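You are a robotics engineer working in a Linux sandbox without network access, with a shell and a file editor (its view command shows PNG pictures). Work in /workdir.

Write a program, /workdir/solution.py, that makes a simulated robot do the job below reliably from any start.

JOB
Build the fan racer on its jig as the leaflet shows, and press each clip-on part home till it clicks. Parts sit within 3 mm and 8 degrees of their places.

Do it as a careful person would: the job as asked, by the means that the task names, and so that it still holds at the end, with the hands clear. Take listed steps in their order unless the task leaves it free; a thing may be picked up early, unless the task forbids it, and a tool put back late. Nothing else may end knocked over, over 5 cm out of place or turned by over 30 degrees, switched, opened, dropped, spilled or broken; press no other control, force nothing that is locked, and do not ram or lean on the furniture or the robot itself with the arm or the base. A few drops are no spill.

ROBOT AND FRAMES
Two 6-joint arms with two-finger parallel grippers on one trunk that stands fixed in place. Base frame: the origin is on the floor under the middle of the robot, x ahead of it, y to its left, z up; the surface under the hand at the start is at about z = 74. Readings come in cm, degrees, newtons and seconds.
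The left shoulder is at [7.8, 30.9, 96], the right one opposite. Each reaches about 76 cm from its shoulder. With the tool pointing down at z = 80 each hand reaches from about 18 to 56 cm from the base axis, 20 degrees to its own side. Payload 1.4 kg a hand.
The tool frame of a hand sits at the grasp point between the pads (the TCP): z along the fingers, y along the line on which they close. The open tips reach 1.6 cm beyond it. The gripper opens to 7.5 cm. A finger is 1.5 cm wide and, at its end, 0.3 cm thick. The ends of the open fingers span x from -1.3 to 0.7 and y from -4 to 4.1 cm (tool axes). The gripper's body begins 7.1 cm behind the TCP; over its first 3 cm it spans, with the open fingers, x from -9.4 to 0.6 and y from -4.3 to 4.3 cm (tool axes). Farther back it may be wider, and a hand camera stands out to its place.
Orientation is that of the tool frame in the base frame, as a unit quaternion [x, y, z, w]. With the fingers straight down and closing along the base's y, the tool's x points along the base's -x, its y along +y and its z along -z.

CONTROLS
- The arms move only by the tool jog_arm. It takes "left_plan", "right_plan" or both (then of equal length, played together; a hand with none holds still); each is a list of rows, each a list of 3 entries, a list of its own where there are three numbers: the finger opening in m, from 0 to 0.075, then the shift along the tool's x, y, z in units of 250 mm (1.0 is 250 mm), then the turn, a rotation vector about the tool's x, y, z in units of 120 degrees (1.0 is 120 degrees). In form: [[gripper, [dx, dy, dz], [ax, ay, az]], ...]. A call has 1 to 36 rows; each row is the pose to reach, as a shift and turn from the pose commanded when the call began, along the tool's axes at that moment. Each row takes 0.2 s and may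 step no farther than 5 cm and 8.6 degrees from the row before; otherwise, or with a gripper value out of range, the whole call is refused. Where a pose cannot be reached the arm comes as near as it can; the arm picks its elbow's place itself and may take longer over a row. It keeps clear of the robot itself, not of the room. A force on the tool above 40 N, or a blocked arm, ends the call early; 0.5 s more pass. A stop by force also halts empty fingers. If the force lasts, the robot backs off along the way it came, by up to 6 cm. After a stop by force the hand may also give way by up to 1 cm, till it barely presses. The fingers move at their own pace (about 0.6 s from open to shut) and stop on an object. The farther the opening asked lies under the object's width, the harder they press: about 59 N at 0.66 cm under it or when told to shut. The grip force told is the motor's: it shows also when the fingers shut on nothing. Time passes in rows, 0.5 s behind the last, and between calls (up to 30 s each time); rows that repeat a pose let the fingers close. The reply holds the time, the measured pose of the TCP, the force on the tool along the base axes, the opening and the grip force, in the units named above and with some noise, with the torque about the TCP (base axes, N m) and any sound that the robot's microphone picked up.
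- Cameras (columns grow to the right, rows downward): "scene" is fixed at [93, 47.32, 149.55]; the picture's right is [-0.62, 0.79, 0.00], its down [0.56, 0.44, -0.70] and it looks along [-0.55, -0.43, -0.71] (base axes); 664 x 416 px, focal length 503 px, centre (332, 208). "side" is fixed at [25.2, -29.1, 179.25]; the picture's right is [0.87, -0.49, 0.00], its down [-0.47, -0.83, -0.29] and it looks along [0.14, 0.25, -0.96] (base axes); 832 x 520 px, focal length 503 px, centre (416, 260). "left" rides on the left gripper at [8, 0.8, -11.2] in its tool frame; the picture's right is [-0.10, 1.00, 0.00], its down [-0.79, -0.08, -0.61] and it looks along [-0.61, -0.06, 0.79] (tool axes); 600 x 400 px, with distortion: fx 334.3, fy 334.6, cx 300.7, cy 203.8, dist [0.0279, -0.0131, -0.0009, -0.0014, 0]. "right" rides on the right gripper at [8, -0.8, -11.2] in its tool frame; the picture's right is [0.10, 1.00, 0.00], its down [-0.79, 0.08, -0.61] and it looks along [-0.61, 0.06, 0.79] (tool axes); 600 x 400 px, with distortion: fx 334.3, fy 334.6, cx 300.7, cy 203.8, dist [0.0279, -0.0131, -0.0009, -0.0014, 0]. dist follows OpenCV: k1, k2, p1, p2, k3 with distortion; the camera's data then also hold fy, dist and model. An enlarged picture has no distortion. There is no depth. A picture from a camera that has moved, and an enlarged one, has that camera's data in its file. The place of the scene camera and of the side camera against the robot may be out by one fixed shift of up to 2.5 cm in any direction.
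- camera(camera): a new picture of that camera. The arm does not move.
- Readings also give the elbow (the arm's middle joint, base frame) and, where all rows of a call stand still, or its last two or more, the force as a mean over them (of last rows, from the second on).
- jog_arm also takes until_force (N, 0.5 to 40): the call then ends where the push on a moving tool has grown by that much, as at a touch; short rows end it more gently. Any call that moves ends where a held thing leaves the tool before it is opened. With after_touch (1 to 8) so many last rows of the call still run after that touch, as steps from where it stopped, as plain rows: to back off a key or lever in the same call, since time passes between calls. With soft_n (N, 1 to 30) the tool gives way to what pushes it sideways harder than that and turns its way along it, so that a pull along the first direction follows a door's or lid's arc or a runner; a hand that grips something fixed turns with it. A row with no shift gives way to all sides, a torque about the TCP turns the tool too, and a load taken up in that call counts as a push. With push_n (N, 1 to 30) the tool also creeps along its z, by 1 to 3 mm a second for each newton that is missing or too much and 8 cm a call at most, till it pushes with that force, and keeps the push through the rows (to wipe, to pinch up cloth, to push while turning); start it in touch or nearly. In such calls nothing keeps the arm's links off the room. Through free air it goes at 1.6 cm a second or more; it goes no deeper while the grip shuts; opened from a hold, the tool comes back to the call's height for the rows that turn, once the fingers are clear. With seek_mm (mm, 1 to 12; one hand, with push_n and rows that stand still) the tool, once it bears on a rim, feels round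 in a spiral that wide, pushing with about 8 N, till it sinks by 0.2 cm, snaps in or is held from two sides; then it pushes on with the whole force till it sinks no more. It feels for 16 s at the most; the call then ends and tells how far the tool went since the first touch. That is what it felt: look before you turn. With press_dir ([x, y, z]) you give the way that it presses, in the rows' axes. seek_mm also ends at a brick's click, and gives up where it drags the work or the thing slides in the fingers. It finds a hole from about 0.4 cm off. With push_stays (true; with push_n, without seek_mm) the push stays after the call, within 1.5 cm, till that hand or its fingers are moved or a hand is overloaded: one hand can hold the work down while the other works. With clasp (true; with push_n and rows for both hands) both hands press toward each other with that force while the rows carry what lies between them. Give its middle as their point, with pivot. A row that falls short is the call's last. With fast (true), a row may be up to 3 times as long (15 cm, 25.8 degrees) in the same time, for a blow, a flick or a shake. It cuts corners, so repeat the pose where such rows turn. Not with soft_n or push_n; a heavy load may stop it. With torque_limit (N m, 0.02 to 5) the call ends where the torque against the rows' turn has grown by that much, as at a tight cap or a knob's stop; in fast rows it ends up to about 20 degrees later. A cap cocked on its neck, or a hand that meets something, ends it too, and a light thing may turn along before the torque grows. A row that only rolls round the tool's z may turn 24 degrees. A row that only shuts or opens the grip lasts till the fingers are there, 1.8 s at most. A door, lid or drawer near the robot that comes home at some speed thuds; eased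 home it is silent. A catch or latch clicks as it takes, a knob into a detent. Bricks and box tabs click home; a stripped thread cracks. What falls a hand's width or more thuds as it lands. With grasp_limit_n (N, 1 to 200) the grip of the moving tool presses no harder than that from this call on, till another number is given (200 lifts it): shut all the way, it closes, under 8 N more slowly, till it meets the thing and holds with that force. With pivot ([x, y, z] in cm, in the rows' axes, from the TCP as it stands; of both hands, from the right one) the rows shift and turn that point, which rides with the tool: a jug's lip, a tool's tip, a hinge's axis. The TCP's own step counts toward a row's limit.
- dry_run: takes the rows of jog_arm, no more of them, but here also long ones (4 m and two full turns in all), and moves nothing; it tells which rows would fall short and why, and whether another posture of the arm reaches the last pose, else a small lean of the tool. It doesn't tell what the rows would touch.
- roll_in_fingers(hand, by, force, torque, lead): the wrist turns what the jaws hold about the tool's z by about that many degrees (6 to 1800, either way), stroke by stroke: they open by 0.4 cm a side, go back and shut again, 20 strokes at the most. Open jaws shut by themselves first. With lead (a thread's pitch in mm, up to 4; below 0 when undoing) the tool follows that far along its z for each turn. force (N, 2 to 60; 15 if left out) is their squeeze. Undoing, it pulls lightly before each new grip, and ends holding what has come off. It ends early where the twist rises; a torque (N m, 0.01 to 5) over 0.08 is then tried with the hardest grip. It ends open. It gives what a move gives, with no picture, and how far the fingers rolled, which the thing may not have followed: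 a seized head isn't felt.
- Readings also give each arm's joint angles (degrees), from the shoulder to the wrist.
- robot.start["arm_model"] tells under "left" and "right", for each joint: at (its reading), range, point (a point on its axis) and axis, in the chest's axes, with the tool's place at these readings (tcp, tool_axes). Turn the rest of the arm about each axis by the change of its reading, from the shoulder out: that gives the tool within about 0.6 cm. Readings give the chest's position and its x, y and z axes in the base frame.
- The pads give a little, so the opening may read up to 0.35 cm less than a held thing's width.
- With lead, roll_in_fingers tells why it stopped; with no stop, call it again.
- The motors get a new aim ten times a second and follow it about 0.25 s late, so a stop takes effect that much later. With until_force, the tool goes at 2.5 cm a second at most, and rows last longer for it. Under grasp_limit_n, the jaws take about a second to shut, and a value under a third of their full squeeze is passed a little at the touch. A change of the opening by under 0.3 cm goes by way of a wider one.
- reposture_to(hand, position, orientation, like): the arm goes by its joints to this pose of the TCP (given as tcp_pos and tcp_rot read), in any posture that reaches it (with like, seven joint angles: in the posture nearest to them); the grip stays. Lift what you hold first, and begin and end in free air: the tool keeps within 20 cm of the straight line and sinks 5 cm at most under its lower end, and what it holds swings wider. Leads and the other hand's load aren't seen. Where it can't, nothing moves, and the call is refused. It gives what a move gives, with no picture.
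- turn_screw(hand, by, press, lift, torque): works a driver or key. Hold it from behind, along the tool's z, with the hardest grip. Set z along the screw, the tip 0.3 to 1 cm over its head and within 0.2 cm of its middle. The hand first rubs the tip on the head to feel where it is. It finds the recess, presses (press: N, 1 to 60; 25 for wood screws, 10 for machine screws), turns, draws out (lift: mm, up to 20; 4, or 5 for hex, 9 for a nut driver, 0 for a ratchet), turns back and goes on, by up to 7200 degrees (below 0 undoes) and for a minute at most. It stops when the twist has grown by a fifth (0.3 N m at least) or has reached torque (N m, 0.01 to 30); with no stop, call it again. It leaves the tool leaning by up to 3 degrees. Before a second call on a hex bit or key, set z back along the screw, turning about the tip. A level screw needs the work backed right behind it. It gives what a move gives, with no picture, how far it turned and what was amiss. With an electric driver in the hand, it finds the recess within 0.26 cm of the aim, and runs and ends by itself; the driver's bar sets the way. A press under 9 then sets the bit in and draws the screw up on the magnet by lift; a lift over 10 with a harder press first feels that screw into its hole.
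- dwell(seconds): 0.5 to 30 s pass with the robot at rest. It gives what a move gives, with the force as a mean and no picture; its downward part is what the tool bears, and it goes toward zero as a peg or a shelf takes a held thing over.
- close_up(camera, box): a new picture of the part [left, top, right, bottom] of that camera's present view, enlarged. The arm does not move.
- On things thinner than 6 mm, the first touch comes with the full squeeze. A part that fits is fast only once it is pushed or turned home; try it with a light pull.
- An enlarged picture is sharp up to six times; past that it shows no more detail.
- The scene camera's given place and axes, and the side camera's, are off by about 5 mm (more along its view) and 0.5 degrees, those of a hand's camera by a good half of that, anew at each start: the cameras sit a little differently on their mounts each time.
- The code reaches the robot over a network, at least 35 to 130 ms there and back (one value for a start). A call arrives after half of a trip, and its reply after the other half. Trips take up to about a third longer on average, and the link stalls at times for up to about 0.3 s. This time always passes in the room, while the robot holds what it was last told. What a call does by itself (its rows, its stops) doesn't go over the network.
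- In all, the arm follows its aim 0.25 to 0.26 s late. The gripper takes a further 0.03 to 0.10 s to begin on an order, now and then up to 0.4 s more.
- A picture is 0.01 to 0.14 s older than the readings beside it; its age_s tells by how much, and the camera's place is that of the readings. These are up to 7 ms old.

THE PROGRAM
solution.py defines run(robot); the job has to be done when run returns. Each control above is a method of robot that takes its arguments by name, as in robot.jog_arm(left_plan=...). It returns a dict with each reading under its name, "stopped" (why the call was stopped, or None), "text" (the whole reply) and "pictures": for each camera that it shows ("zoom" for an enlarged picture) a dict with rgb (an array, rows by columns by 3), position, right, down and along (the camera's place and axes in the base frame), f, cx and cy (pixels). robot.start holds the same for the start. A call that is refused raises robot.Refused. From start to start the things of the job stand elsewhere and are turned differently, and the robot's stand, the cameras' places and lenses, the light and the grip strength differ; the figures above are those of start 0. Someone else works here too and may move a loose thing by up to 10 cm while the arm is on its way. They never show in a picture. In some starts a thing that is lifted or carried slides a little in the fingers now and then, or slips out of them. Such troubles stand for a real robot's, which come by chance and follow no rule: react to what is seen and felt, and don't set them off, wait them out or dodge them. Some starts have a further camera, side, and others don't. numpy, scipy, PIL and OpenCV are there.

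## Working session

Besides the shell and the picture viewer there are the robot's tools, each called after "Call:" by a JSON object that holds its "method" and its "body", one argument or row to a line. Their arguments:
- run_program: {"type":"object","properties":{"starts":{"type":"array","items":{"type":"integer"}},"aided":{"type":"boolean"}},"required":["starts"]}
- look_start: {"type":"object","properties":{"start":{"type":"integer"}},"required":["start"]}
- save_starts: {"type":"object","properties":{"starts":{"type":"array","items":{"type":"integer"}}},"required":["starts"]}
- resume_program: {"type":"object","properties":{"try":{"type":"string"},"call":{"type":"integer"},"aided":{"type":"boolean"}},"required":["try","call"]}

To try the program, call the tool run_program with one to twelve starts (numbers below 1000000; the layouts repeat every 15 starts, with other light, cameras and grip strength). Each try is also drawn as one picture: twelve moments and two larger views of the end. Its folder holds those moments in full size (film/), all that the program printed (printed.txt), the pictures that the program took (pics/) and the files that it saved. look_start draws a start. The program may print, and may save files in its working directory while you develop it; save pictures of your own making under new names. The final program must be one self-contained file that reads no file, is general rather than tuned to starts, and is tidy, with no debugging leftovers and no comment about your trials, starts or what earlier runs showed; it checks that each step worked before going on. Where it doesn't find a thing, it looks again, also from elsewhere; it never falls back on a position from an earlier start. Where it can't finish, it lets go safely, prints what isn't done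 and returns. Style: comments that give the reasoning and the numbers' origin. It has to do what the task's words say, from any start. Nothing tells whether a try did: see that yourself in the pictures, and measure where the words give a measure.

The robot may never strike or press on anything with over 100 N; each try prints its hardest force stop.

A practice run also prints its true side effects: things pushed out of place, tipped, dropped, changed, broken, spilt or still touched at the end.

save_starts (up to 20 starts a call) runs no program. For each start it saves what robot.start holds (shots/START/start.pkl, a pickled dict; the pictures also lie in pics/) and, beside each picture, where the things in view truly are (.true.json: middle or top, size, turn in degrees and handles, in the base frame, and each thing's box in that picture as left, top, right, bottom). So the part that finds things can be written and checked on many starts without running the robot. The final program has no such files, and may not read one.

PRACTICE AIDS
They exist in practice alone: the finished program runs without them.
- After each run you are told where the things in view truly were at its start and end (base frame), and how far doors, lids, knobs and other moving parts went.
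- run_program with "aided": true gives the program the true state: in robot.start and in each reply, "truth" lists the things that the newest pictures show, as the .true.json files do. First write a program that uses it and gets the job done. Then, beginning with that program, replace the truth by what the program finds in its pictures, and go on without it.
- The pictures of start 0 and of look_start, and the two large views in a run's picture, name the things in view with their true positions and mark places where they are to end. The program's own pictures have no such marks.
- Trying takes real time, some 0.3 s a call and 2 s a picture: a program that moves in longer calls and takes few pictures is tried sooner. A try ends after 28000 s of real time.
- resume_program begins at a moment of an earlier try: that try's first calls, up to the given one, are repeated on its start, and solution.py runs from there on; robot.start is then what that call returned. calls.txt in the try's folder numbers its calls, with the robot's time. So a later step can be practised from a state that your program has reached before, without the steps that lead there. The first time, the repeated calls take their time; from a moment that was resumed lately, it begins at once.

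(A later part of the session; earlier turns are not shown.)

```bash
cd /workdir; ls; ls dev; wc -l dev/*.py; cat dev/mk.sh
```

```text
__pycache__
dev
pics
runs
shots
solution.py
src
start0
P.json
Q.json
Q_battery.json
Q_bumper.json
Q_clamp.json
Q_fin.json
Q_guard.json
Q_jumper.json
Q_keeper.json
Q_lamp.json
Q_motor.json
Q_propeller.json
Q_pylon.json
Q_strap.json
Q_wheels.json
base.py
cam_005.pkl
cam_006_start8.pkl
cam_007_start10.pkl
cam_007_start2.pkl
cam_008.pkl
camerr.py
dbg.py
dv.py
e1.py
e2.py
fake.py
fit_battery.png
fit_bumper.png
fit_clamp.png
fit_fin.png
fit_guard.png
fit_jumper.png
fit_keeper.png
fit_lamp.png
fit_motor.png
fit_propeller.png
fit_pylon.png
fit_strap.png
fit_wheels.png
fitkin.py
founda.pkl
foundb.pkl
foundc.pkl
kin.py
kin0.py
leaf1.png
leaf2.png
lg.py
lib.py
mk.sh
mont.py
paints.pkl
plot.py
pm.py
rect.py
riva.pkl
rivb.pkl
sf.py
sheet.py
sheet0.png
sheet1.png
stitch.py
sv.py
t1.py
t10.py
t11.py
t12.py
t13.py
t14.py
t15.py
t16.py
t17.py
t18.py
t19.py
t2.py
t20.py
t21.py
t22.py
t23.py
t24.py
t25.py
t26.py
t27.py
t28.py
t29.py
t3.py
t30.py
t31.py
t32.py
t33.py
t34.py
t35.py
t36.py
t37.py
t38.py
t4.py
t40.py
t5.py
t6.py
t7.py
t8.py
t9.py
tones.npy
truths.py
v.png
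v1.png
v2.png
w.py
x1.py
x2.py
x3.py
x4.py
x5.py
x6.py
x7.py
x8.py
    70 dev/base.py
    19 dev/camerr.py
    24 dev/dbg.py
    20 dev/dv.py
    21 dev/e1.py
    33 dev/e2.py
     6 dev/fake.py
    13 dev/fitkin.py
    42 dev/kin.py
    34 dev/kin0.py
    13 dev/lg.py
    62 dev/lib.py
    18 dev/mont.py
    13 dev/plot.py
   120 dev/pm.py
    32 dev/rect.py
    37 dev/sf.py
    14 dev/sheet.py
    15 dev/stitch.py
    14 dev/sv.py
    10 dev/t1.py
    13 dev/t10.py
    10 dev/t11.py
    18 dev/t12.py
     7 dev/t13.py
    10 dev/t14.py
    20 dev/t15.py
    17 dev/t16.py
    17 dev/t17.py
    16 dev/t18.py
    16 dev/t19.py
    28 dev/t2.py
    11 dev/t20.py
    14 dev/t21.py
    10 dev/t22.py
     7 dev/t23.py
    24 dev/t24.py
     6 dev/t25.py
    19 dev/t26.py
    14 dev/t27.py
    21 dev/t28.py
     4 dev/t29.py
    49 dev/t3.py
    20 dev/t30.py
     9 dev/t31.py
     8 dev/t32.py
    34 dev/t33.py
    15 dev/t34.py
     6 dev/t35.py
     6 dev/t36.py
    32 dev/t37.py
    13 dev/t38.py
    28 dev/t4.py
     5 dev/t40.py
    11 dev/t5.py
    10 dev/t6.py
    27 dev/t7.py
    30 dev/t8.py
    19 dev/t9.py
    12 dev/truths.py
     7 dev/w.py
    22 dev/x1.py
    50 dev/x2.py
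    31 dev/x3.py
    65 dev/x4.py
    23 dev/x5.py
    62 dev/x6.py
    61 dev/x7.py
    41 dev/x8.py
  1628 total
#!/bin/sh
cd /workdir; cat src/*.py "$@" > solution.py; python3 -m py_compile solution.py
```

```bash
cd /workdir; wc -l src/*; cat src/a_geo.py src/b_parts.py
```

```text
   226 src/a_geo.py
   187 src/b_models.py
    71 src/b_parts.py
   355 src/c_fit.py
   252 src/d_arm.py
   290 src/e_plan.py
   277 src/f_find.py
   388 src/g_bench.py
   227 src/h_job.py
   199 src/i_run.py
  2472 total
import time  #D
from functools import cached_property, lru_cache
from itertools import product
from types import SimpleNamespace

import cv2
import numpy as np
from scipy.spatial import ConvexHull
from scipy.spatial.transform import Rotation

# ---------------------------------------------------------------------------------------------
# Geometry. Lengths are in cm, poses are 4 x 4 matrices.
# ---------------------------------------------------------------------------------------------
EX, EY, EZ = np.eye(3)
rad, deg = np.radians, np.degrees
norm = np.linalg.norm


def unit(v):
    v = np.asarray(v, float)
    return v / np.maximum(norm(v, axis=-1, keepdims=True), 1e-12)


def rotv(v):
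    """The rotation matrix of a rotation vector (radians)."""
    return cv2.Rodrigues(np.asarray(v, float))[0]


def logr(R):
    """The rotation vector of a rotation matrix."""
    return Rotation.from_matrix(R[:3, :3]).as_rotvec()


def pose(R=None, p=(0, 0, 0)):
    T = np.eye(4)
    if R is not None:
        T[:3, :3] = R
    T[:3, 3] = p
    return T


def shift(x, y, z):
    return pose(None, (x, y, z))


def turn(axis, degrees):
    return pose(rotv(unit(axis) * rad(degrees)))


def inv(T):
    return pose(T[:3, :3].T, -T[:3, :3].T @ T[:3, 3])


def apply(T, points):
    return np.asarray(points, float) @ T[:3, :3].T + T[:3, 3]


def moved(T, v):
    """T shifted by v along the outer axes."""
    return pose(T[:3, :3], T[:3, 3] + v)


def nudged(T, twist):
    """T turned about its own origin by twist[:3] and shifted by twist[3:], in the outer axes."""
    return pose(rotv(twist[:3]) @ T[:3, :3], T[:3, 3] + twist[3:])


def gap(A, B):
    """The twist that nudges B to A."""
    return np.r_[logr(A[:3, :3] @ B[:3, :3].T), A[:3, 3] - B[:3, 3]]


def apart(A, B):
    """How far two poses differ, in cm and degrees."""
    g = gap(A, B)
    return norm(g[3:]), deg(norm(g[:3]))


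def skew(v):
    return np.array([[0, -v[2], v[1]], [v[2], 0, -v[0]], [-v[1], v[0], 0]])


def aligning(a, b):
    """The least rotation that takes the direction a to the direction b."""
    c = np.cross(a, b)
    if norm(c) < 1e-9 and np.dot(a, b) < 0:
        return rotv(unit(np.cross(a, [0.31, 0.55, 0.77])) * np.pi)
    return rotv(unit(c) * np.arctan2(norm(c), np.dot(a, b)))


def directions(count):
    """Evenly spread directions: a spiral that goes on by the golden angle."""
    z, angle = np.linspace(-1, 1, 2 * count + 1)[1::2], 2.39996 * np.arange(count)
    return np.c_[np.sqrt(1 - z * z) * np.cos(angle), np.sqrt(1 - z * z) * np.sin(angle), z]


ALL_ROUND = directions(64)


class Piece:
    """A convex solid of one paint: the hull of some points, grown by a rounding radius. A smooth one
    stands for a curved surface and shows no creases."""

    def __init__(self, points, paint, rounding=0.0, trust=1.0, smooth=False):
        points = np.asarray(points, float)
        hull = ConvexHull(points)
        same = np.abs(hull.equations[:, None] - hull.equations[None]).max(2) < 1e-5
        firsts, face = np.unique(same.argmax(1), return_inverse=True)
        self.normals = hull.equations[firsts, :3]
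        self.levels = rounding - hull.equations[firsts, 3]
        edges = [(*np.delete(hull.simplices[i], k), face[i], face[j])
                 for i, others in enumerate(hull.neighbors) for k, j in enumerate(others)
                 if i < j and face[i] != face[j]]
        edges = np.array(edges)
        self.ends = points[edges[:, :2]]
        self.sides = edges[:, 2:]
        self.corners = points[hull.vertices]
        self.middle = (self.corners.min(0) + self.corners.max(0)) / 2
        self.radius = norm(self.corners - self.middle, axis=1).max() + 1.8 * rounding
        self.paint, self.rounding, self.trust, self.smooth = paint, rounding, trust, smooth


def box(xs, ys, zs, paint, rounding=0.0, trust=1.0):
    spans = [(min(s) + rounding, max(s) - rounding) for s in (xs, ys, zs)]
    return Piece(list(product(*spans)), paint, rounding, trust)


def slab(half_x, half_y, corner, zs, paint, rounding=0.0, at=(0, 0), facets=3):
    """An upright block whose plan has round corners."""
    arc = rad(np.linspace(0, 90, facets + 1))
    plan = [(sx * (half_x - corner + (corner - rounding) * np.cos(a)) + at[0],
             sy * (half_y - corner + (corner - rounding) * np.sin(a)) + at[1])
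            for a in arc for sx in (-1, 1) for sy in (-1, 1)]
    return Piece([(x, y, z) for x, y in plan for z in (zs[0] + rounding, zs[1] - rounding)], paint, rounding)


def lathe(profile, axis, at, paint, facets=20, trust=1.0, smooth=False):
    """A convex solid of revolution from (height, radius) pairs along the axis with that number."""
    arc = np.arange(facets) * 2 * np.pi / facets
    fair = 2 / (1 + np.cos(np.pi / facets))     # so that the facets lie as far in as the corners lie out
    points = [(h, r * fair * np.cos(a), r * fair * np.sin(a)) for h, r in profile for a in arc]
    return Piece(np.roll(points, axis, axis=1) + at, paint, trust=trust, smooth=smooth)


def prism(outline, axis, span, paint, rounding=0.0, trust=1.0):
    """An outline in the two other axes (in their natural order), drawn out along the axis with that number."""
    return Piece([np.insert(np.array(p, float), axis, h) for p in outline for h in span], paint, rounding, trust)


class Shape(list):
    """The pieces that make up one thing."""

    def __init__(self, pieces):
        super().__init__(pieces)
        self.middles, self.radii = np.array([p.middle for p in self]), np.array([p.radius for p in self])
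        corners = np.vstack([p.corners + p.rounding * np.sign(p.corners - p.middle) for p in self])
        self.hull = corners[ConvexHull(corners).vertices]
        self.middle = (corners.min(0) + corners.max(0)) / 2
        self.radius = norm(corners - self.middle, axis=1).max()

    @cached_property
    def skin(self):
        """Its surface in some 200 patches: their middles, their paints, and the area that each shows to each of ALL_ROUND."""
        line = np.linspace(-self.radius, self.radius, 36)
        grid = np.array(list(product(line, line, [0])))
        hits = []
        for k, direction in enumerate(ALL_ROUND):
            rays = unit(grid @ (aligning(EZ, direction) @ rotv(k * EZ)).T - 100 * direction)
            reach, who, paint, normal = cast(self.middle + 100 * direction, rays, [(self, np.eye(4))])
            hits.append(np.c_[self.middle + 100 * direction + rays * reach[:, None], normal, paint, np.full(len(rays), k)][who == 0])
        hits = np.vstack(hits)
        for size in 0.3 * 1.15 ** np.arange(16):
            keys = np.c_[np.floor(hits[:, :3] / size), np.abs(hits[:, 3:6]).argmax(1), hits[:, 6]] @ 100.0 ** np.arange(5)
            _, first, patch, counts = np.unique(keys, return_index=True, return_inverse=True, return_counts=True)
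            if len(first) < 220:
                break
        middles = np.array([np.bincount(patch, c) for c in hits.T[:3]]).T / counts[:, None]
        areas = np.zeros((len(ALL_ROUND), len(first)), np.float32)
        np.add.at(areas, (hits[:, 7].astype(int), patch), (line[1] - line[0]) ** 2)
        return middles.astype(np.float32), hits[first, 6].astype(int), areas


def toward(rays, middles, radii):
    """Which rays from the origin pass through which spheres."""
    clear = (middles ** 2).sum(-1) - radii ** 2
    return (rays @ middles.T > np.sqrt(np.maximum(clear, 0))) | (clear < 0)


def cast(origin, rays, solids):
    """What each ray meets first among solids, a list of (shape, pose): its range, the solid's
    number (-1 for none), the piece's paint and the normal there."""
    n = len(rays)
    reach, who = np.full(n, 1e4), np.full(n, -1)
    paint, normal = np.full(n, -1), np.zeros((n, 3))
    for number, (shape, T) in enumerate(solids):
        some = np.flatnonzero(toward(rays, apply(T, shape.middle) - origin, shape.radius))
        if not len(some):
            continue
        o, d = (origin - T[:3, 3]) @ T[:3, :3], rays[some] @ T[:3, :3]
        near = toward(d, shape.middles - o, shape.radii)
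        for k in np.flatnonzero(near.any(0)):
            piece, which = shape[k], some[near[:, k]]
            slope = piece.normals @ d[near[:, k]].T
            t = (piece.levels - piece.normals @ o)[:, None] / np.where(np.abs(slope) < 1e-9, 1e-9, slope)
            entry = np.where(slope < 0, t, -1e9)
            first = entry.max(0)
            hit = (first < np.where(slope < 0, 1e9, t).min(0)) & (first > 0) & (first < reach[which])
            which = which[hit]
            reach[which], who[which], paint[which] = first[hit], number, piece.paint
            normal[which] = piece.normals[entry[:, hit].argmax(0)] @ T[:3, :3].T
    return reach, who, paint, normal


def skyline(pieces, T, xs, ys):
    """The height of the top of some pieces at the pose T over a grid; -inf beside them."""
    top = np.full((len(xs), len(ys)), -np.inf, np.float32)
    for piece in pieces:
        corners, normals = apply(T, piece.corners), piece.normals @ T[:3, :3].T
        rows, columns = (slice(*np.searchsorted(line, (c.min() - piece.rounding, c.max() + piece.rounding)))
                         for line, c in zip((xs, ys), corners.T))
        room = piece.levels + normals @ T[:3, 3] - xs[rows, None, None] * normals[:, 0] - ys[columns, None] * normals[:, 1]
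        upward = normals[:, 2] > -1e-6
        heights = room / np.where(upward, np.maximum(normals[:, 2], 1e-6), normals[:, 2])
        high, low = heights[..., upward].min(-1), heights[..., ~upward].max(-1)
        top[rows, columns] = np.maximum(top[rows, columns], np.where(low <= high, high, -np.inf))
    return top


def across(axis, low, high=None, slack=0.035):
    """A pair of faces to pinch: a frame whose z is the axis across them, and their heights in it."""
    return pose(aligning(unit(axis), EZ)), low, -low if high is None else high, slack


def turns(axis, count):
    return np.array([turn(axis, 360 * k / count) for k in range(count)])


class Kind:
    """What is to be known about one kind of part.

    pinches: its pairs of faces; alike: the turns that leave it looking the same; lead: how far over its
    seat it first meets the car; axis: the one that it is round about; spins: the turns that its seat leaves
    free; drop: how far over its seat it may be let go; snug: the force along its x that slides it off the
    rim of its bay and against the other wall."""

    def __init__(self, paint, pinches, alike=turns(EZ, 2), lead=0.8, clips=True, axis=None, spins=None, drop=0.0, snug=0):
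        self.paint, self.pinches, self.alike, self.lead, self.clips, self.axis = paint, pinches, alike, lead, clips, axis
        self.spins, self.drop, self.snug = alike if spins is None else spins, drop, snug

    def righted(self, T):
        """A round part's pose, rolled till its z is uppermost."""
        if self.axis is None or self.axis[2]:
            return T
        up = T[2, :3] - self.axis * (T[2, :3] @ self.axis)
        return T @ turn(self.axis, deg(np.arctan2(np.cross(EZ, up) @ self.axis, up[2])))

    def rolled_as(self, T, other):
        """A round part's pose, rolled as it is in another one; the pictures don't tell."""
        return T if self.axis is None else pose(aligning(other[:3, :3] @ self.axis, T[:3, :3] @ self.axis) @ other[:3, :3], T[:3, 3])

    def off(self, A, B):
        """How far the pose A is from the nearest look-alike of B, in cm and degrees."""
        between = (inv(A) @ B @ self.alike)[:, :3, :3]
        cosine = (np.trace(between, axis1=1, axis2=2) - 1) / 2 if self.axis is None else between @ self.axis @ self.axis
        return norm(A[:3, 3] - B[:3, 3]), deg(np.arccos(np.clip(cosine.max(), -1, 1)))

    def same(self, A, B):
        cm, degrees = self.off(A, B)
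        return cm < 0.6 and degrees < 25


AS_IT_IS = turns(EZ, 1)
ROLLED = np.array([yaw @ turn(EY, roll) for yaw in turns(EZ, 2) for roll in (0, -20, 20, -40, 40)])
KINDS = dict(
    wheels=Kind(BLACK, [across(EX, -WHEEL)], ROLLED, 0.75, clips=False, axis=EY),
    keeper=Kind(BLUE, [across(EX, -1.395), across(EY, -1.4), across(EZ, 0, 1.49)]),
    battery=Kind(PRINT, [across(EX, -2.43, 2.44), across(EY, -1.32), across(EZ, 0, 1.68)], AS_IT_IS, 0.7, clips=False, snug=-8),
    jumper=Kind(RED, [across(EX, -0.7), across(EY, -1.3), across(EZ, 0, 1.97)]),
    strap=Kind(BLACK, [across(EX, -0.8), across(EY, -2.41)]),
    bumper=Kind(ORANGE, [across(EX, -1.2), across(EY, -2.89), across(EZ, 0, 1.25)]),
    lamp=Kind(YELLOW, [across(EX, -0.75, slack=0.05)], turns(EZ, 20), 0.75, axis=EZ),
    pylon=Kind(ORANGE, [across(EX, -2.26), across(EY, -2.1), across(EX, -1.8), across(EY, -1.29)], AS_IT_IS),
    motor=Kind(STEEL, [across(EY, -MOTOR_RADIUS), across(EX, -2.48, 1.885)], AS_IT_IS, 1.0, clips=False, axis=EX, drop=0.3, snug=3),
    clamp=Kind(BLUE, [across(EX, -0.9), across(EY, -2.1)]),
    propeller=Kind(PINK, [], turns(EZ, 3), 1.0, spins=turns(EZ, 36)),
    fin=Kind(ORANGE, [across(EX, -1.06), across(EY, -0.1), across(EY, -0.8), across(EX, -0.9, 2.38)], AS_IT_IS),
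    guard=Kind(BLACK, [across(EX, -0.59)], AS_IT_IS))

# The leaflet's steps in their order: each part with its seat on the chassis. The far lamp goes on before
# the near one, over which the fingers pass, and the fin before the guard, which would be in their way.
STEPS = [("wheels", shift(AXLES[0], 0, 0.6)), ("wheels", shift(AXLES[1], 0, 0.6)),
         ("keeper", shift(AXLES[0], 0, 0)), ("keeper", shift(AXLES[1], 0, 0)),
         ("battery", shift(-4.52, 0, 0)), ("jumper", shift(-0.7, 0, 0)), ("strap", shift(-4.5, 0, 0)),
         ("bumper", shift(-12.4, 0, 0)), ("lamp", shift(-12.4, 1.9, 1.25)), ("lamp", shift(-12.4, -1.9, 1.25)),
         ("pylon", shift(5.6, 0, 0)), ("motor", shift(5.6, 0, 3.0 + MOTOR_RADIUS)), ("clamp", shift(5.6, 0, 3.23)),
         ("propeller", shift(7.95, 0, 3.0 + MOTOR_RADIUS) @ turn(EY, 90)),
         ("fin", shift(11.85, 0, 0)), ("guard", shift(10, 0, 0))]
```

```bash
cd /workdir; cat src/b_models.py
```

```text
# ---------------------------------------------------------------------------------------------
# Models
# ---------------------------------------------------------------------------------------------
# Each paint's usual tone in the pictures (log red/green, log blue/green, log brightness), and how much
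# each of the three varies with light and shade.
PAINTS = dict(
    MAT=((-0.23, -0.19, 4.32), (0.05, 0.04, 0.35)), WOOD=((0.17, -0.29, 4.86), (0.07, 0.09, 0.4)),
    BOARD=((0.25, -0.38, 4.1), (0.07, 0.07, 0.6)), WHITE=((0.05, -0.08, 5.05), (0.05, 0.05, 0.4)),
    LABEL=((0.08, -0.16, 5.1), (0.05, 0.05, 0.4)), COPPER=((0.54, -0.46, 4.3), (0.1, 0.1, 0.4)),
    BRASS=((0.2, -0.45, 4.5), (0.07, 0.12, 0.4)), BLACK=((0.0, -0.04, 3.7), (0.07, 0.06, 0.55)),
    BLUE=((-0.41, 0.38, 4.45), (0.12, 0.07, 0.45)), ORANGE=((0.65, -0.73, 4.3), (0.1, 0.18, 0.45)),
    RED=((0.99, -0.15, 4.15), (0.17, 0.08, 0.5)), YELLOW=((0.2, -1.12, 4.7), (0.05, 0.22, 0.35)),
    PINK=((0.48, 0.07, 4.9), (0.1, 0.05, 0.35)), STEEL=((-0.02, -0.04, 4.65), (0.07, 0.06, 0.45)),
    CHROME=((-0.2, -0.2, 4.05), (0.18, 0.1, 0.5)), PRINT=((-0.22, 0.18, 4.55), (0.24, 0.19, 0.5)),
    HOLE=((0.9, -0.2, 3.2), (0.3, 0.2, 0.4)), HIDDEN=((0.03, -0.07, 3.8), (0.07, 0.07, 0.55)),
    ROOM=((0.05, -0.08, 4.6), (0.25, 0.25, 0.9)))
(MAT, WOOD, BOARD, WHITE, LABEL, COPPER, BRASS, BLACK, BLUE, ORANGE, RED, YELLOW, PINK, STEEL, CHROME, PRINT,
 HOLE, HIDDEN, ROOM) = range(len(PAINTS))
TONES, PLAY = np.array(list(PAINTS.values())).swapaxes(0, 1)

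# All sizes below were measured by fitting these shapes to close views of the kit. A part's frame is the
# one it has on the car: x toward the rear, z up, the origin in the middle of its underside.
BOTH = (-1, 1)
TABLE_Z, MAT_Z, PLATE_Z = 74.0, 75.2, 76.6
MAT_HALF = np.array([15.95, 36.9])
AXLES = (-9.0, 2.0)
WHEEL, MOTOR_RADIUS, GUARD_MIDDLE = 1.86, 1.38, 4.39


def peg(x, y, paint=WHITE, z=0.0, tall=0.8):
    return lathe([(z, 0.245), (z + tall - 0.18, 0.245), (z + tall, 0.12)], 2, (x, y, 0), paint, 12)


def wall(inner, out, thick, tall, axis, span, paint, lip=0.17, slope=0.23):
    """An upright wall whose inner top edge is chamfered; out is 1 or -1, tall its two heights."""
    foot, top = tall
    section = ((0, foot), (thick, foot), (thick, top), (thick - lip, top), (0, top - slope))
    return prism([(inner + out * u, z) for u, z in section], axis, span, paint)


def mat_model():
    """The mat on the table, with its label and the kit's wooden holders. The origin is the middle of its top."""
    xs, ys = np.outer(MAT_HALF, BOTH)
    pieces = [box(xs, ys, (-0.03, 0), MAT), box(xs, ys, (-1.2, -0.03), BOARD, trust=0),
              box((-15.54, -13.55), (-7.45, 7.45), (-0.02, 0.005), LABEL),
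              box((-19, 62), (-62, 62), (-3, -1.2), WOOD, trust=0),
              lathe([(0, 0.42), (1.0, 0.42)], 2, (0.5, -30.47, 0), BOARD, 10, trust=0),
              *(box((x - 0.22, x + 0.22), (-31.85, -28.75), (0, 0.4), BOARD, trust=0) for x in (8.8, 11.2)),
              *(lathe([(0, 0.25), (0.8, 0.25)], 2, (-9.95, y, 0), BOARD, 8, trust=0) for y in (-27.45, -28.5))]
    return pieces + [box((4.74, 12.3), (y - 0.21, y + 0.21), (0, 0.37), BOARD, trust=0.5) for y in (21.21, 23.73, 29.74, 32.28)]


def chassis_model():
    """The chassis on its jig. The origin is the middle of the plate's top."""
    pieces = [slab(13.42, 2.41, 0.53, (-0.58, 0), WHITE, 0.04), box((-14, 14), (-2.4, 2.4), (-1.4, -0.58), BOARD, trust=0.3)]
    pieces += [peg(x, 0) for x in (4.6, 6.6, 11.5, 12.55)]
    for s in BOTH:
        pieces.append(box((s * 13.45, s * 14.02), (-1.61, 1.61), (-0.58, -0.17), BOARD, 0.03, 0.5))
        pieces += [box((x - 0.9, x + 0.9), (s * 2.44, s * 3.0), (-1.4, -0.17), BOARD, 0.03, 0.5) for x in (-3.7, 7.8)]
        pieces += [peg(-12.4, s * 0.9), peg(-4.5, s * 1.93), peg(-0.7, s * 0.7, BRASS), peg(10, s * 2.0)]
        pieces.append(box((-2.03, 4.39), (s * 0.51, s * 0.89), (-0.1, 0.005), COPPER))
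        for a in AXLES:
            pieces += [peg(a + s * 0.9, 0), box((a - 0.18, a + 0.18), (s * 1.7, s * 2.31), (0, 0.44), WHITE)]
            pieces += [wall(a + t * 0.18, t, 0.48, (0, 1.2), 1, (s * 1.7, s * 2.31), WHITE, 0.23, 0.36) for t in BOTH]
        end = -4.525 + s * 2.475     # the battery's bay
        pieces.append(wall(end, s, 0.31, (0, 0.7), 1, (-1.35, 1.35), WHITE))
        pieces += [wall(t * 1.35, t, 0.31, (0, 0.7), 0, (end + s * 0.31, end - s * 0.6), WHITE) for t in BOTH]
    return pieces


def wheels_model():
    """Its origin is the middle of the axle."""
    tyres = [lathe([(s * 2.61, WHEEL), (s * 3.47, WHEEL)], 1, (0, 0, 0), BLACK, 24) for s in BOTH]
    return tyres + [lathe([(-2.61, 0.15), (2.61, 0.15)], 1, (0, 0, 0), STEEL, 10)]


def battery_model():
    top, inside = (1.56, 1.684), (-1.29, 1.29)
    return [box((-2.43, 2.11), (-1.32, 1.32), (0, 1.68), PRINT, 0.1),
            box((-2.4, -1.11), inside, top, WHITE, 0.05), box((1.67, 2.08), inside, top, WHITE, 0.05),
            box((2, 2.114), (-1.22, 1.22), (0.1, 1.58), BLACK, trust=0),
            box((-2.434, -2.3), (-1.22, 1.22), (0.1, 1.58), CHROME, trust=0),
            *(lathe([(2.11, r), (2.44, r)], 0, (0, y, 0.84), STEEL, 8, 0.2) for y, r in ((-0.65, 0.27), (0.65, 0.37)))]


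def bridge(half_x, half_y, tall, inner, under, paint):
    """A bar on two legs."""
    xs = (-half_x, half_x)
    legs = [box(xs, (s * inner, s * half_y), (0, under + 0.1), paint, 0.05) for s in BOTH]
    return [box(xs, (-half_y, half_y), (under, tall), paint, 0.05)] + legs


def keeper_model():
    legs = [box((s * 0.25, s * 1.395), (-1.4, 1.4), (0, 0.95), BLUE, 0.06) for s in BOTH]
    return [box((-1.395, 1.395), (-1.4, 1.4), (0.85, 1.49), BLUE, 0.06)] + legs


def jumper_model():
    """Only the two holes in its underside tell that from its top."""
    holes = [lathe([(-0.005, 0.28), (0.02, 0.28)], 2, (0, s * 0.7, 0), HOLE, 10) for s in BOTH]
    return [slab(0.7, 1.3, 0.35, (0, 1.97), RED, 0.1)] + holes


def bumper_model():
    return [slab(1.2, 2.89, 0.82, (0, 1.25), ORANGE, 0.06)] + [peg(0, s * 1.9, ORANGE, 1.25, 0.75) for s in BOTH]


def lamp_model():
    dome = [(0.95, 0.71), (1.26, 0.7), (1.6, 0.59), (1.78, 0.33)]
    return [lathe([(0, 0.75), (0.95, 0.75)], 2, (0, 0, 0), CHROME), lathe(dome, 2, (0, 0, 0), YELLOW, smooth=True)]


def pylon_model():
    """The tray's front wall is the lower one, to let the motor's tabs pass."""
    pieces = [slab(1.8, 1.29, 0.25, (0, 1.15), ORANGE, 0.06, facets=2),
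              box((-1.17, 1.17), (-0.84, 0.84), (1.05, 2.7), ORANGE, 0.08), box((-2.26, 2.26), (-1.74, 1.74), (2.63, 3.0), ORANGE)]
    for s, height in zip(BOTH, (3.3, 3.72)):
        pieces += [wall(s * 1.43, s, 0.31, (3.0, 4.0), 0, (-2.26, 2.26), ORANGE),
                   wall(s * 1.95, s, 0.31, (3.0, height), 1, (-1.43, 1.43), ORANGE, slope=0.2),
                   box((-1.22, 1.22), (s * 1.74, s * 2.1), (2.9, 3.25), ORANGE, trust=0.3)]
        pieces += [wall(t * 0.93, t, 0.29, (3.25, 4.0), 1, (s * 1.74, s * 2.1), ORANGE, 0.1) for t in BOTH]
    return pieces


def motor_model():
    """Its origin is the middle of the can; the shaft points along x."""
    r, at = MOTOR_RADIUS, (0, 0, 0)
    return [lathe([(-1.885, r - 0.06), (-1.825, r), (1.825, r), (1.885, r - 0.06)], 0, at, STEEL, 24),
            lathe([(-2.16, 0.49), (2.14, 0.49)], 0, at, STEEL, 12), lathe([(2.14, 0.115), (3.3, 0.115)], 0, at, STEEL, 10),
            *(box((-2.48, -1.885), (-0.17, 0.17), (s * 0.76, s * 0.8), BRASS) for s in BOTH)]


def propeller_model():
    """Its z runs along the hub, from the mouth of the hole to the nose. A station of a blade is its
    radius, its two edges and their heights."""
    stations = ((0.4, 0.5, -0.4, 0.88, 0.2), (1.0, 1.04, -0.77, 0.9, 0.12), (1.6, 1.3, -0.96, 0.89, 0.12),
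                (2.2, 1.35, -1.0, 0.87, 0.14), (2.8, 1.16, -0.8, 0.79, 0.2), (3.39, 0.7, -0.23, 0.65, 0.38))
    rims = np.array([[(r, y, z + skin) for y, z in ((a, za), (b, zb)) for skin in (-0.03, 0.03)] for r, a, b, za, zb in stations])
    blades = [Piece(apply(turn(EZ, angle), rims[k:k + 2].reshape(-1, 3)), PINK, smooth=True)
              for angle in (63.3, 183.3, 303.3) for k in range(len(rims) - 1)]
    return [lathe([(0, 0.6), (0.9, 0.56), (1.0, 0.45)], 2, (0, 0, 0), PINK, 14)] + blades


def guard_model():
    """The spokes lie toward its rear."""
    def ring(radii, xs, count, trust):
        fair, step = 2 / (1 + np.cos(np.pi / count)), 2 * np.pi / count
        return [prism([(fair * r * np.sin(a), GUARD_MIDDLE - fair * r * np.cos(a)) for r in radii for a in (k * step, (k + 1) * step)],
                      0, xs, BLACK, trust=trust) for k in range(count)]

    rear = (0.1, 0.39)
    spoke = np.array([(0, r, w) for r in (0.95, 3.72) for w in (-0.09, 0.09)])
    spokes = [prism(apply(turn(EX, 60 * k), spoke)[:, 1:] + (0, GUARD_MIDDLE), 0, rear, BLACK, trust=0.7) for k in range(6)]
    rings = ring((3.71, 3.97), (-0.59, 0.59), 24, 1) + ring((2.17, 2.37), rear, 14, 0.5) + ring((0.72, 0.96), rear, 8, 0.5)
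    return [box((-0.59, 0.59), (-2.41, 2.41), (0, 1.1), BLACK, 0.04)] + rings + spokes


def fin_model():
    blade = [(-0.9, 1.1), (0.9, 1.1), (2.38, 3.4), (2.38, 7.25), (0.35, 7.25), (-0.9, 4.37)]
    return [slab(1.06, 0.8, 0.32, (0, 1.15), ORANGE, 0.06, facets=2), prism(blade, 1, (-0.1, 0.1), ORANGE)]


SHAPES = {kind: Shape(pieces) for kind, pieces in dict(
    wheels=wheels_model(), keeper=keeper_model(), battery=battery_model(), bumper=bumper_model(), lamp=lamp_model(),
    jumper=jumper_model(), strap=bridge(0.8, 2.41, 2.15, 1.46, 1.8, BLACK), pylon=pylon_model(), motor=motor_model(),
    clamp=bridge(0.9, 2.1, 2.97, 1.76, 2.67, BLUE), propeller=propeller_model(), guard=guard_model(), fin=fin_model()).items()}
# To the fingers, the motor's two tabs are one broad stub.
FELT_SHAPES = dict(SHAPES, motor=Shape(motor_model() + [lathe([(-2.48, 1.1), (-1.885, 1.1)], 0, (0, 0, 0), BRASS)]))
MAT_SHAPE, CHASSIS_SHAPE = Shape(mat_model()), Shape(chassis_model())
# The leaflet is an A3 sheet that leans back by 1 in 2. Its origin is the middle of its foot.
LEAFLET_SHAPE = Shape([prism([(0, 0), (13.4, 26.8), (14, 0)], 1, (-21, 21), ROOM, trust=0)])
MAT_LINES = np.array([[(x, -36, 0), (x, 36, 0)] for x in range(-15, 16, 5)] + [[(-15, y, 0), (15, y, 0)] for y in range(-35, 36, 5)], float)
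CHASSIS_ON_MAT = shift(4.52, 0.02, PLATE_Z - MAT_Z) @ turn(EZ, -90)

# A finger's sections from its tip back: z, the x of its slanting edge, and how far its inner and its
# outer face lie outside the opening. Its straight edge is at x = 0.6.
TIP = 1.6
FINGER = np.array([(TIP, -0.58, 0.01, 0.31), (-1.08, -3.0, 0.09, 0.78), (-5, -6.7, 0.45, 2.38), (-7.2, -9.4, 0.6, 2.9)])
BACK = unit([-0.35, 0, -1])     # along the middle of the fingers' wedge: drawn back this way, both edges gain room


def fingers_model(opening, paint, grown=0.0):
    r = 0.06
    sections = [[(x, opening / 2 + y, min(z, TIP - r)) for x in (back + r, 0.6 - r) for y in (inner + r, outer - r)]
                for z, back, inner, outer in FINGER]
    return Shape(Piece(np.vstack(sections[k:k + 2]) * (1, s, 1), paint, r + grown, trust=k < 2, smooth=True) for s in BOTH for k in range(3))
```

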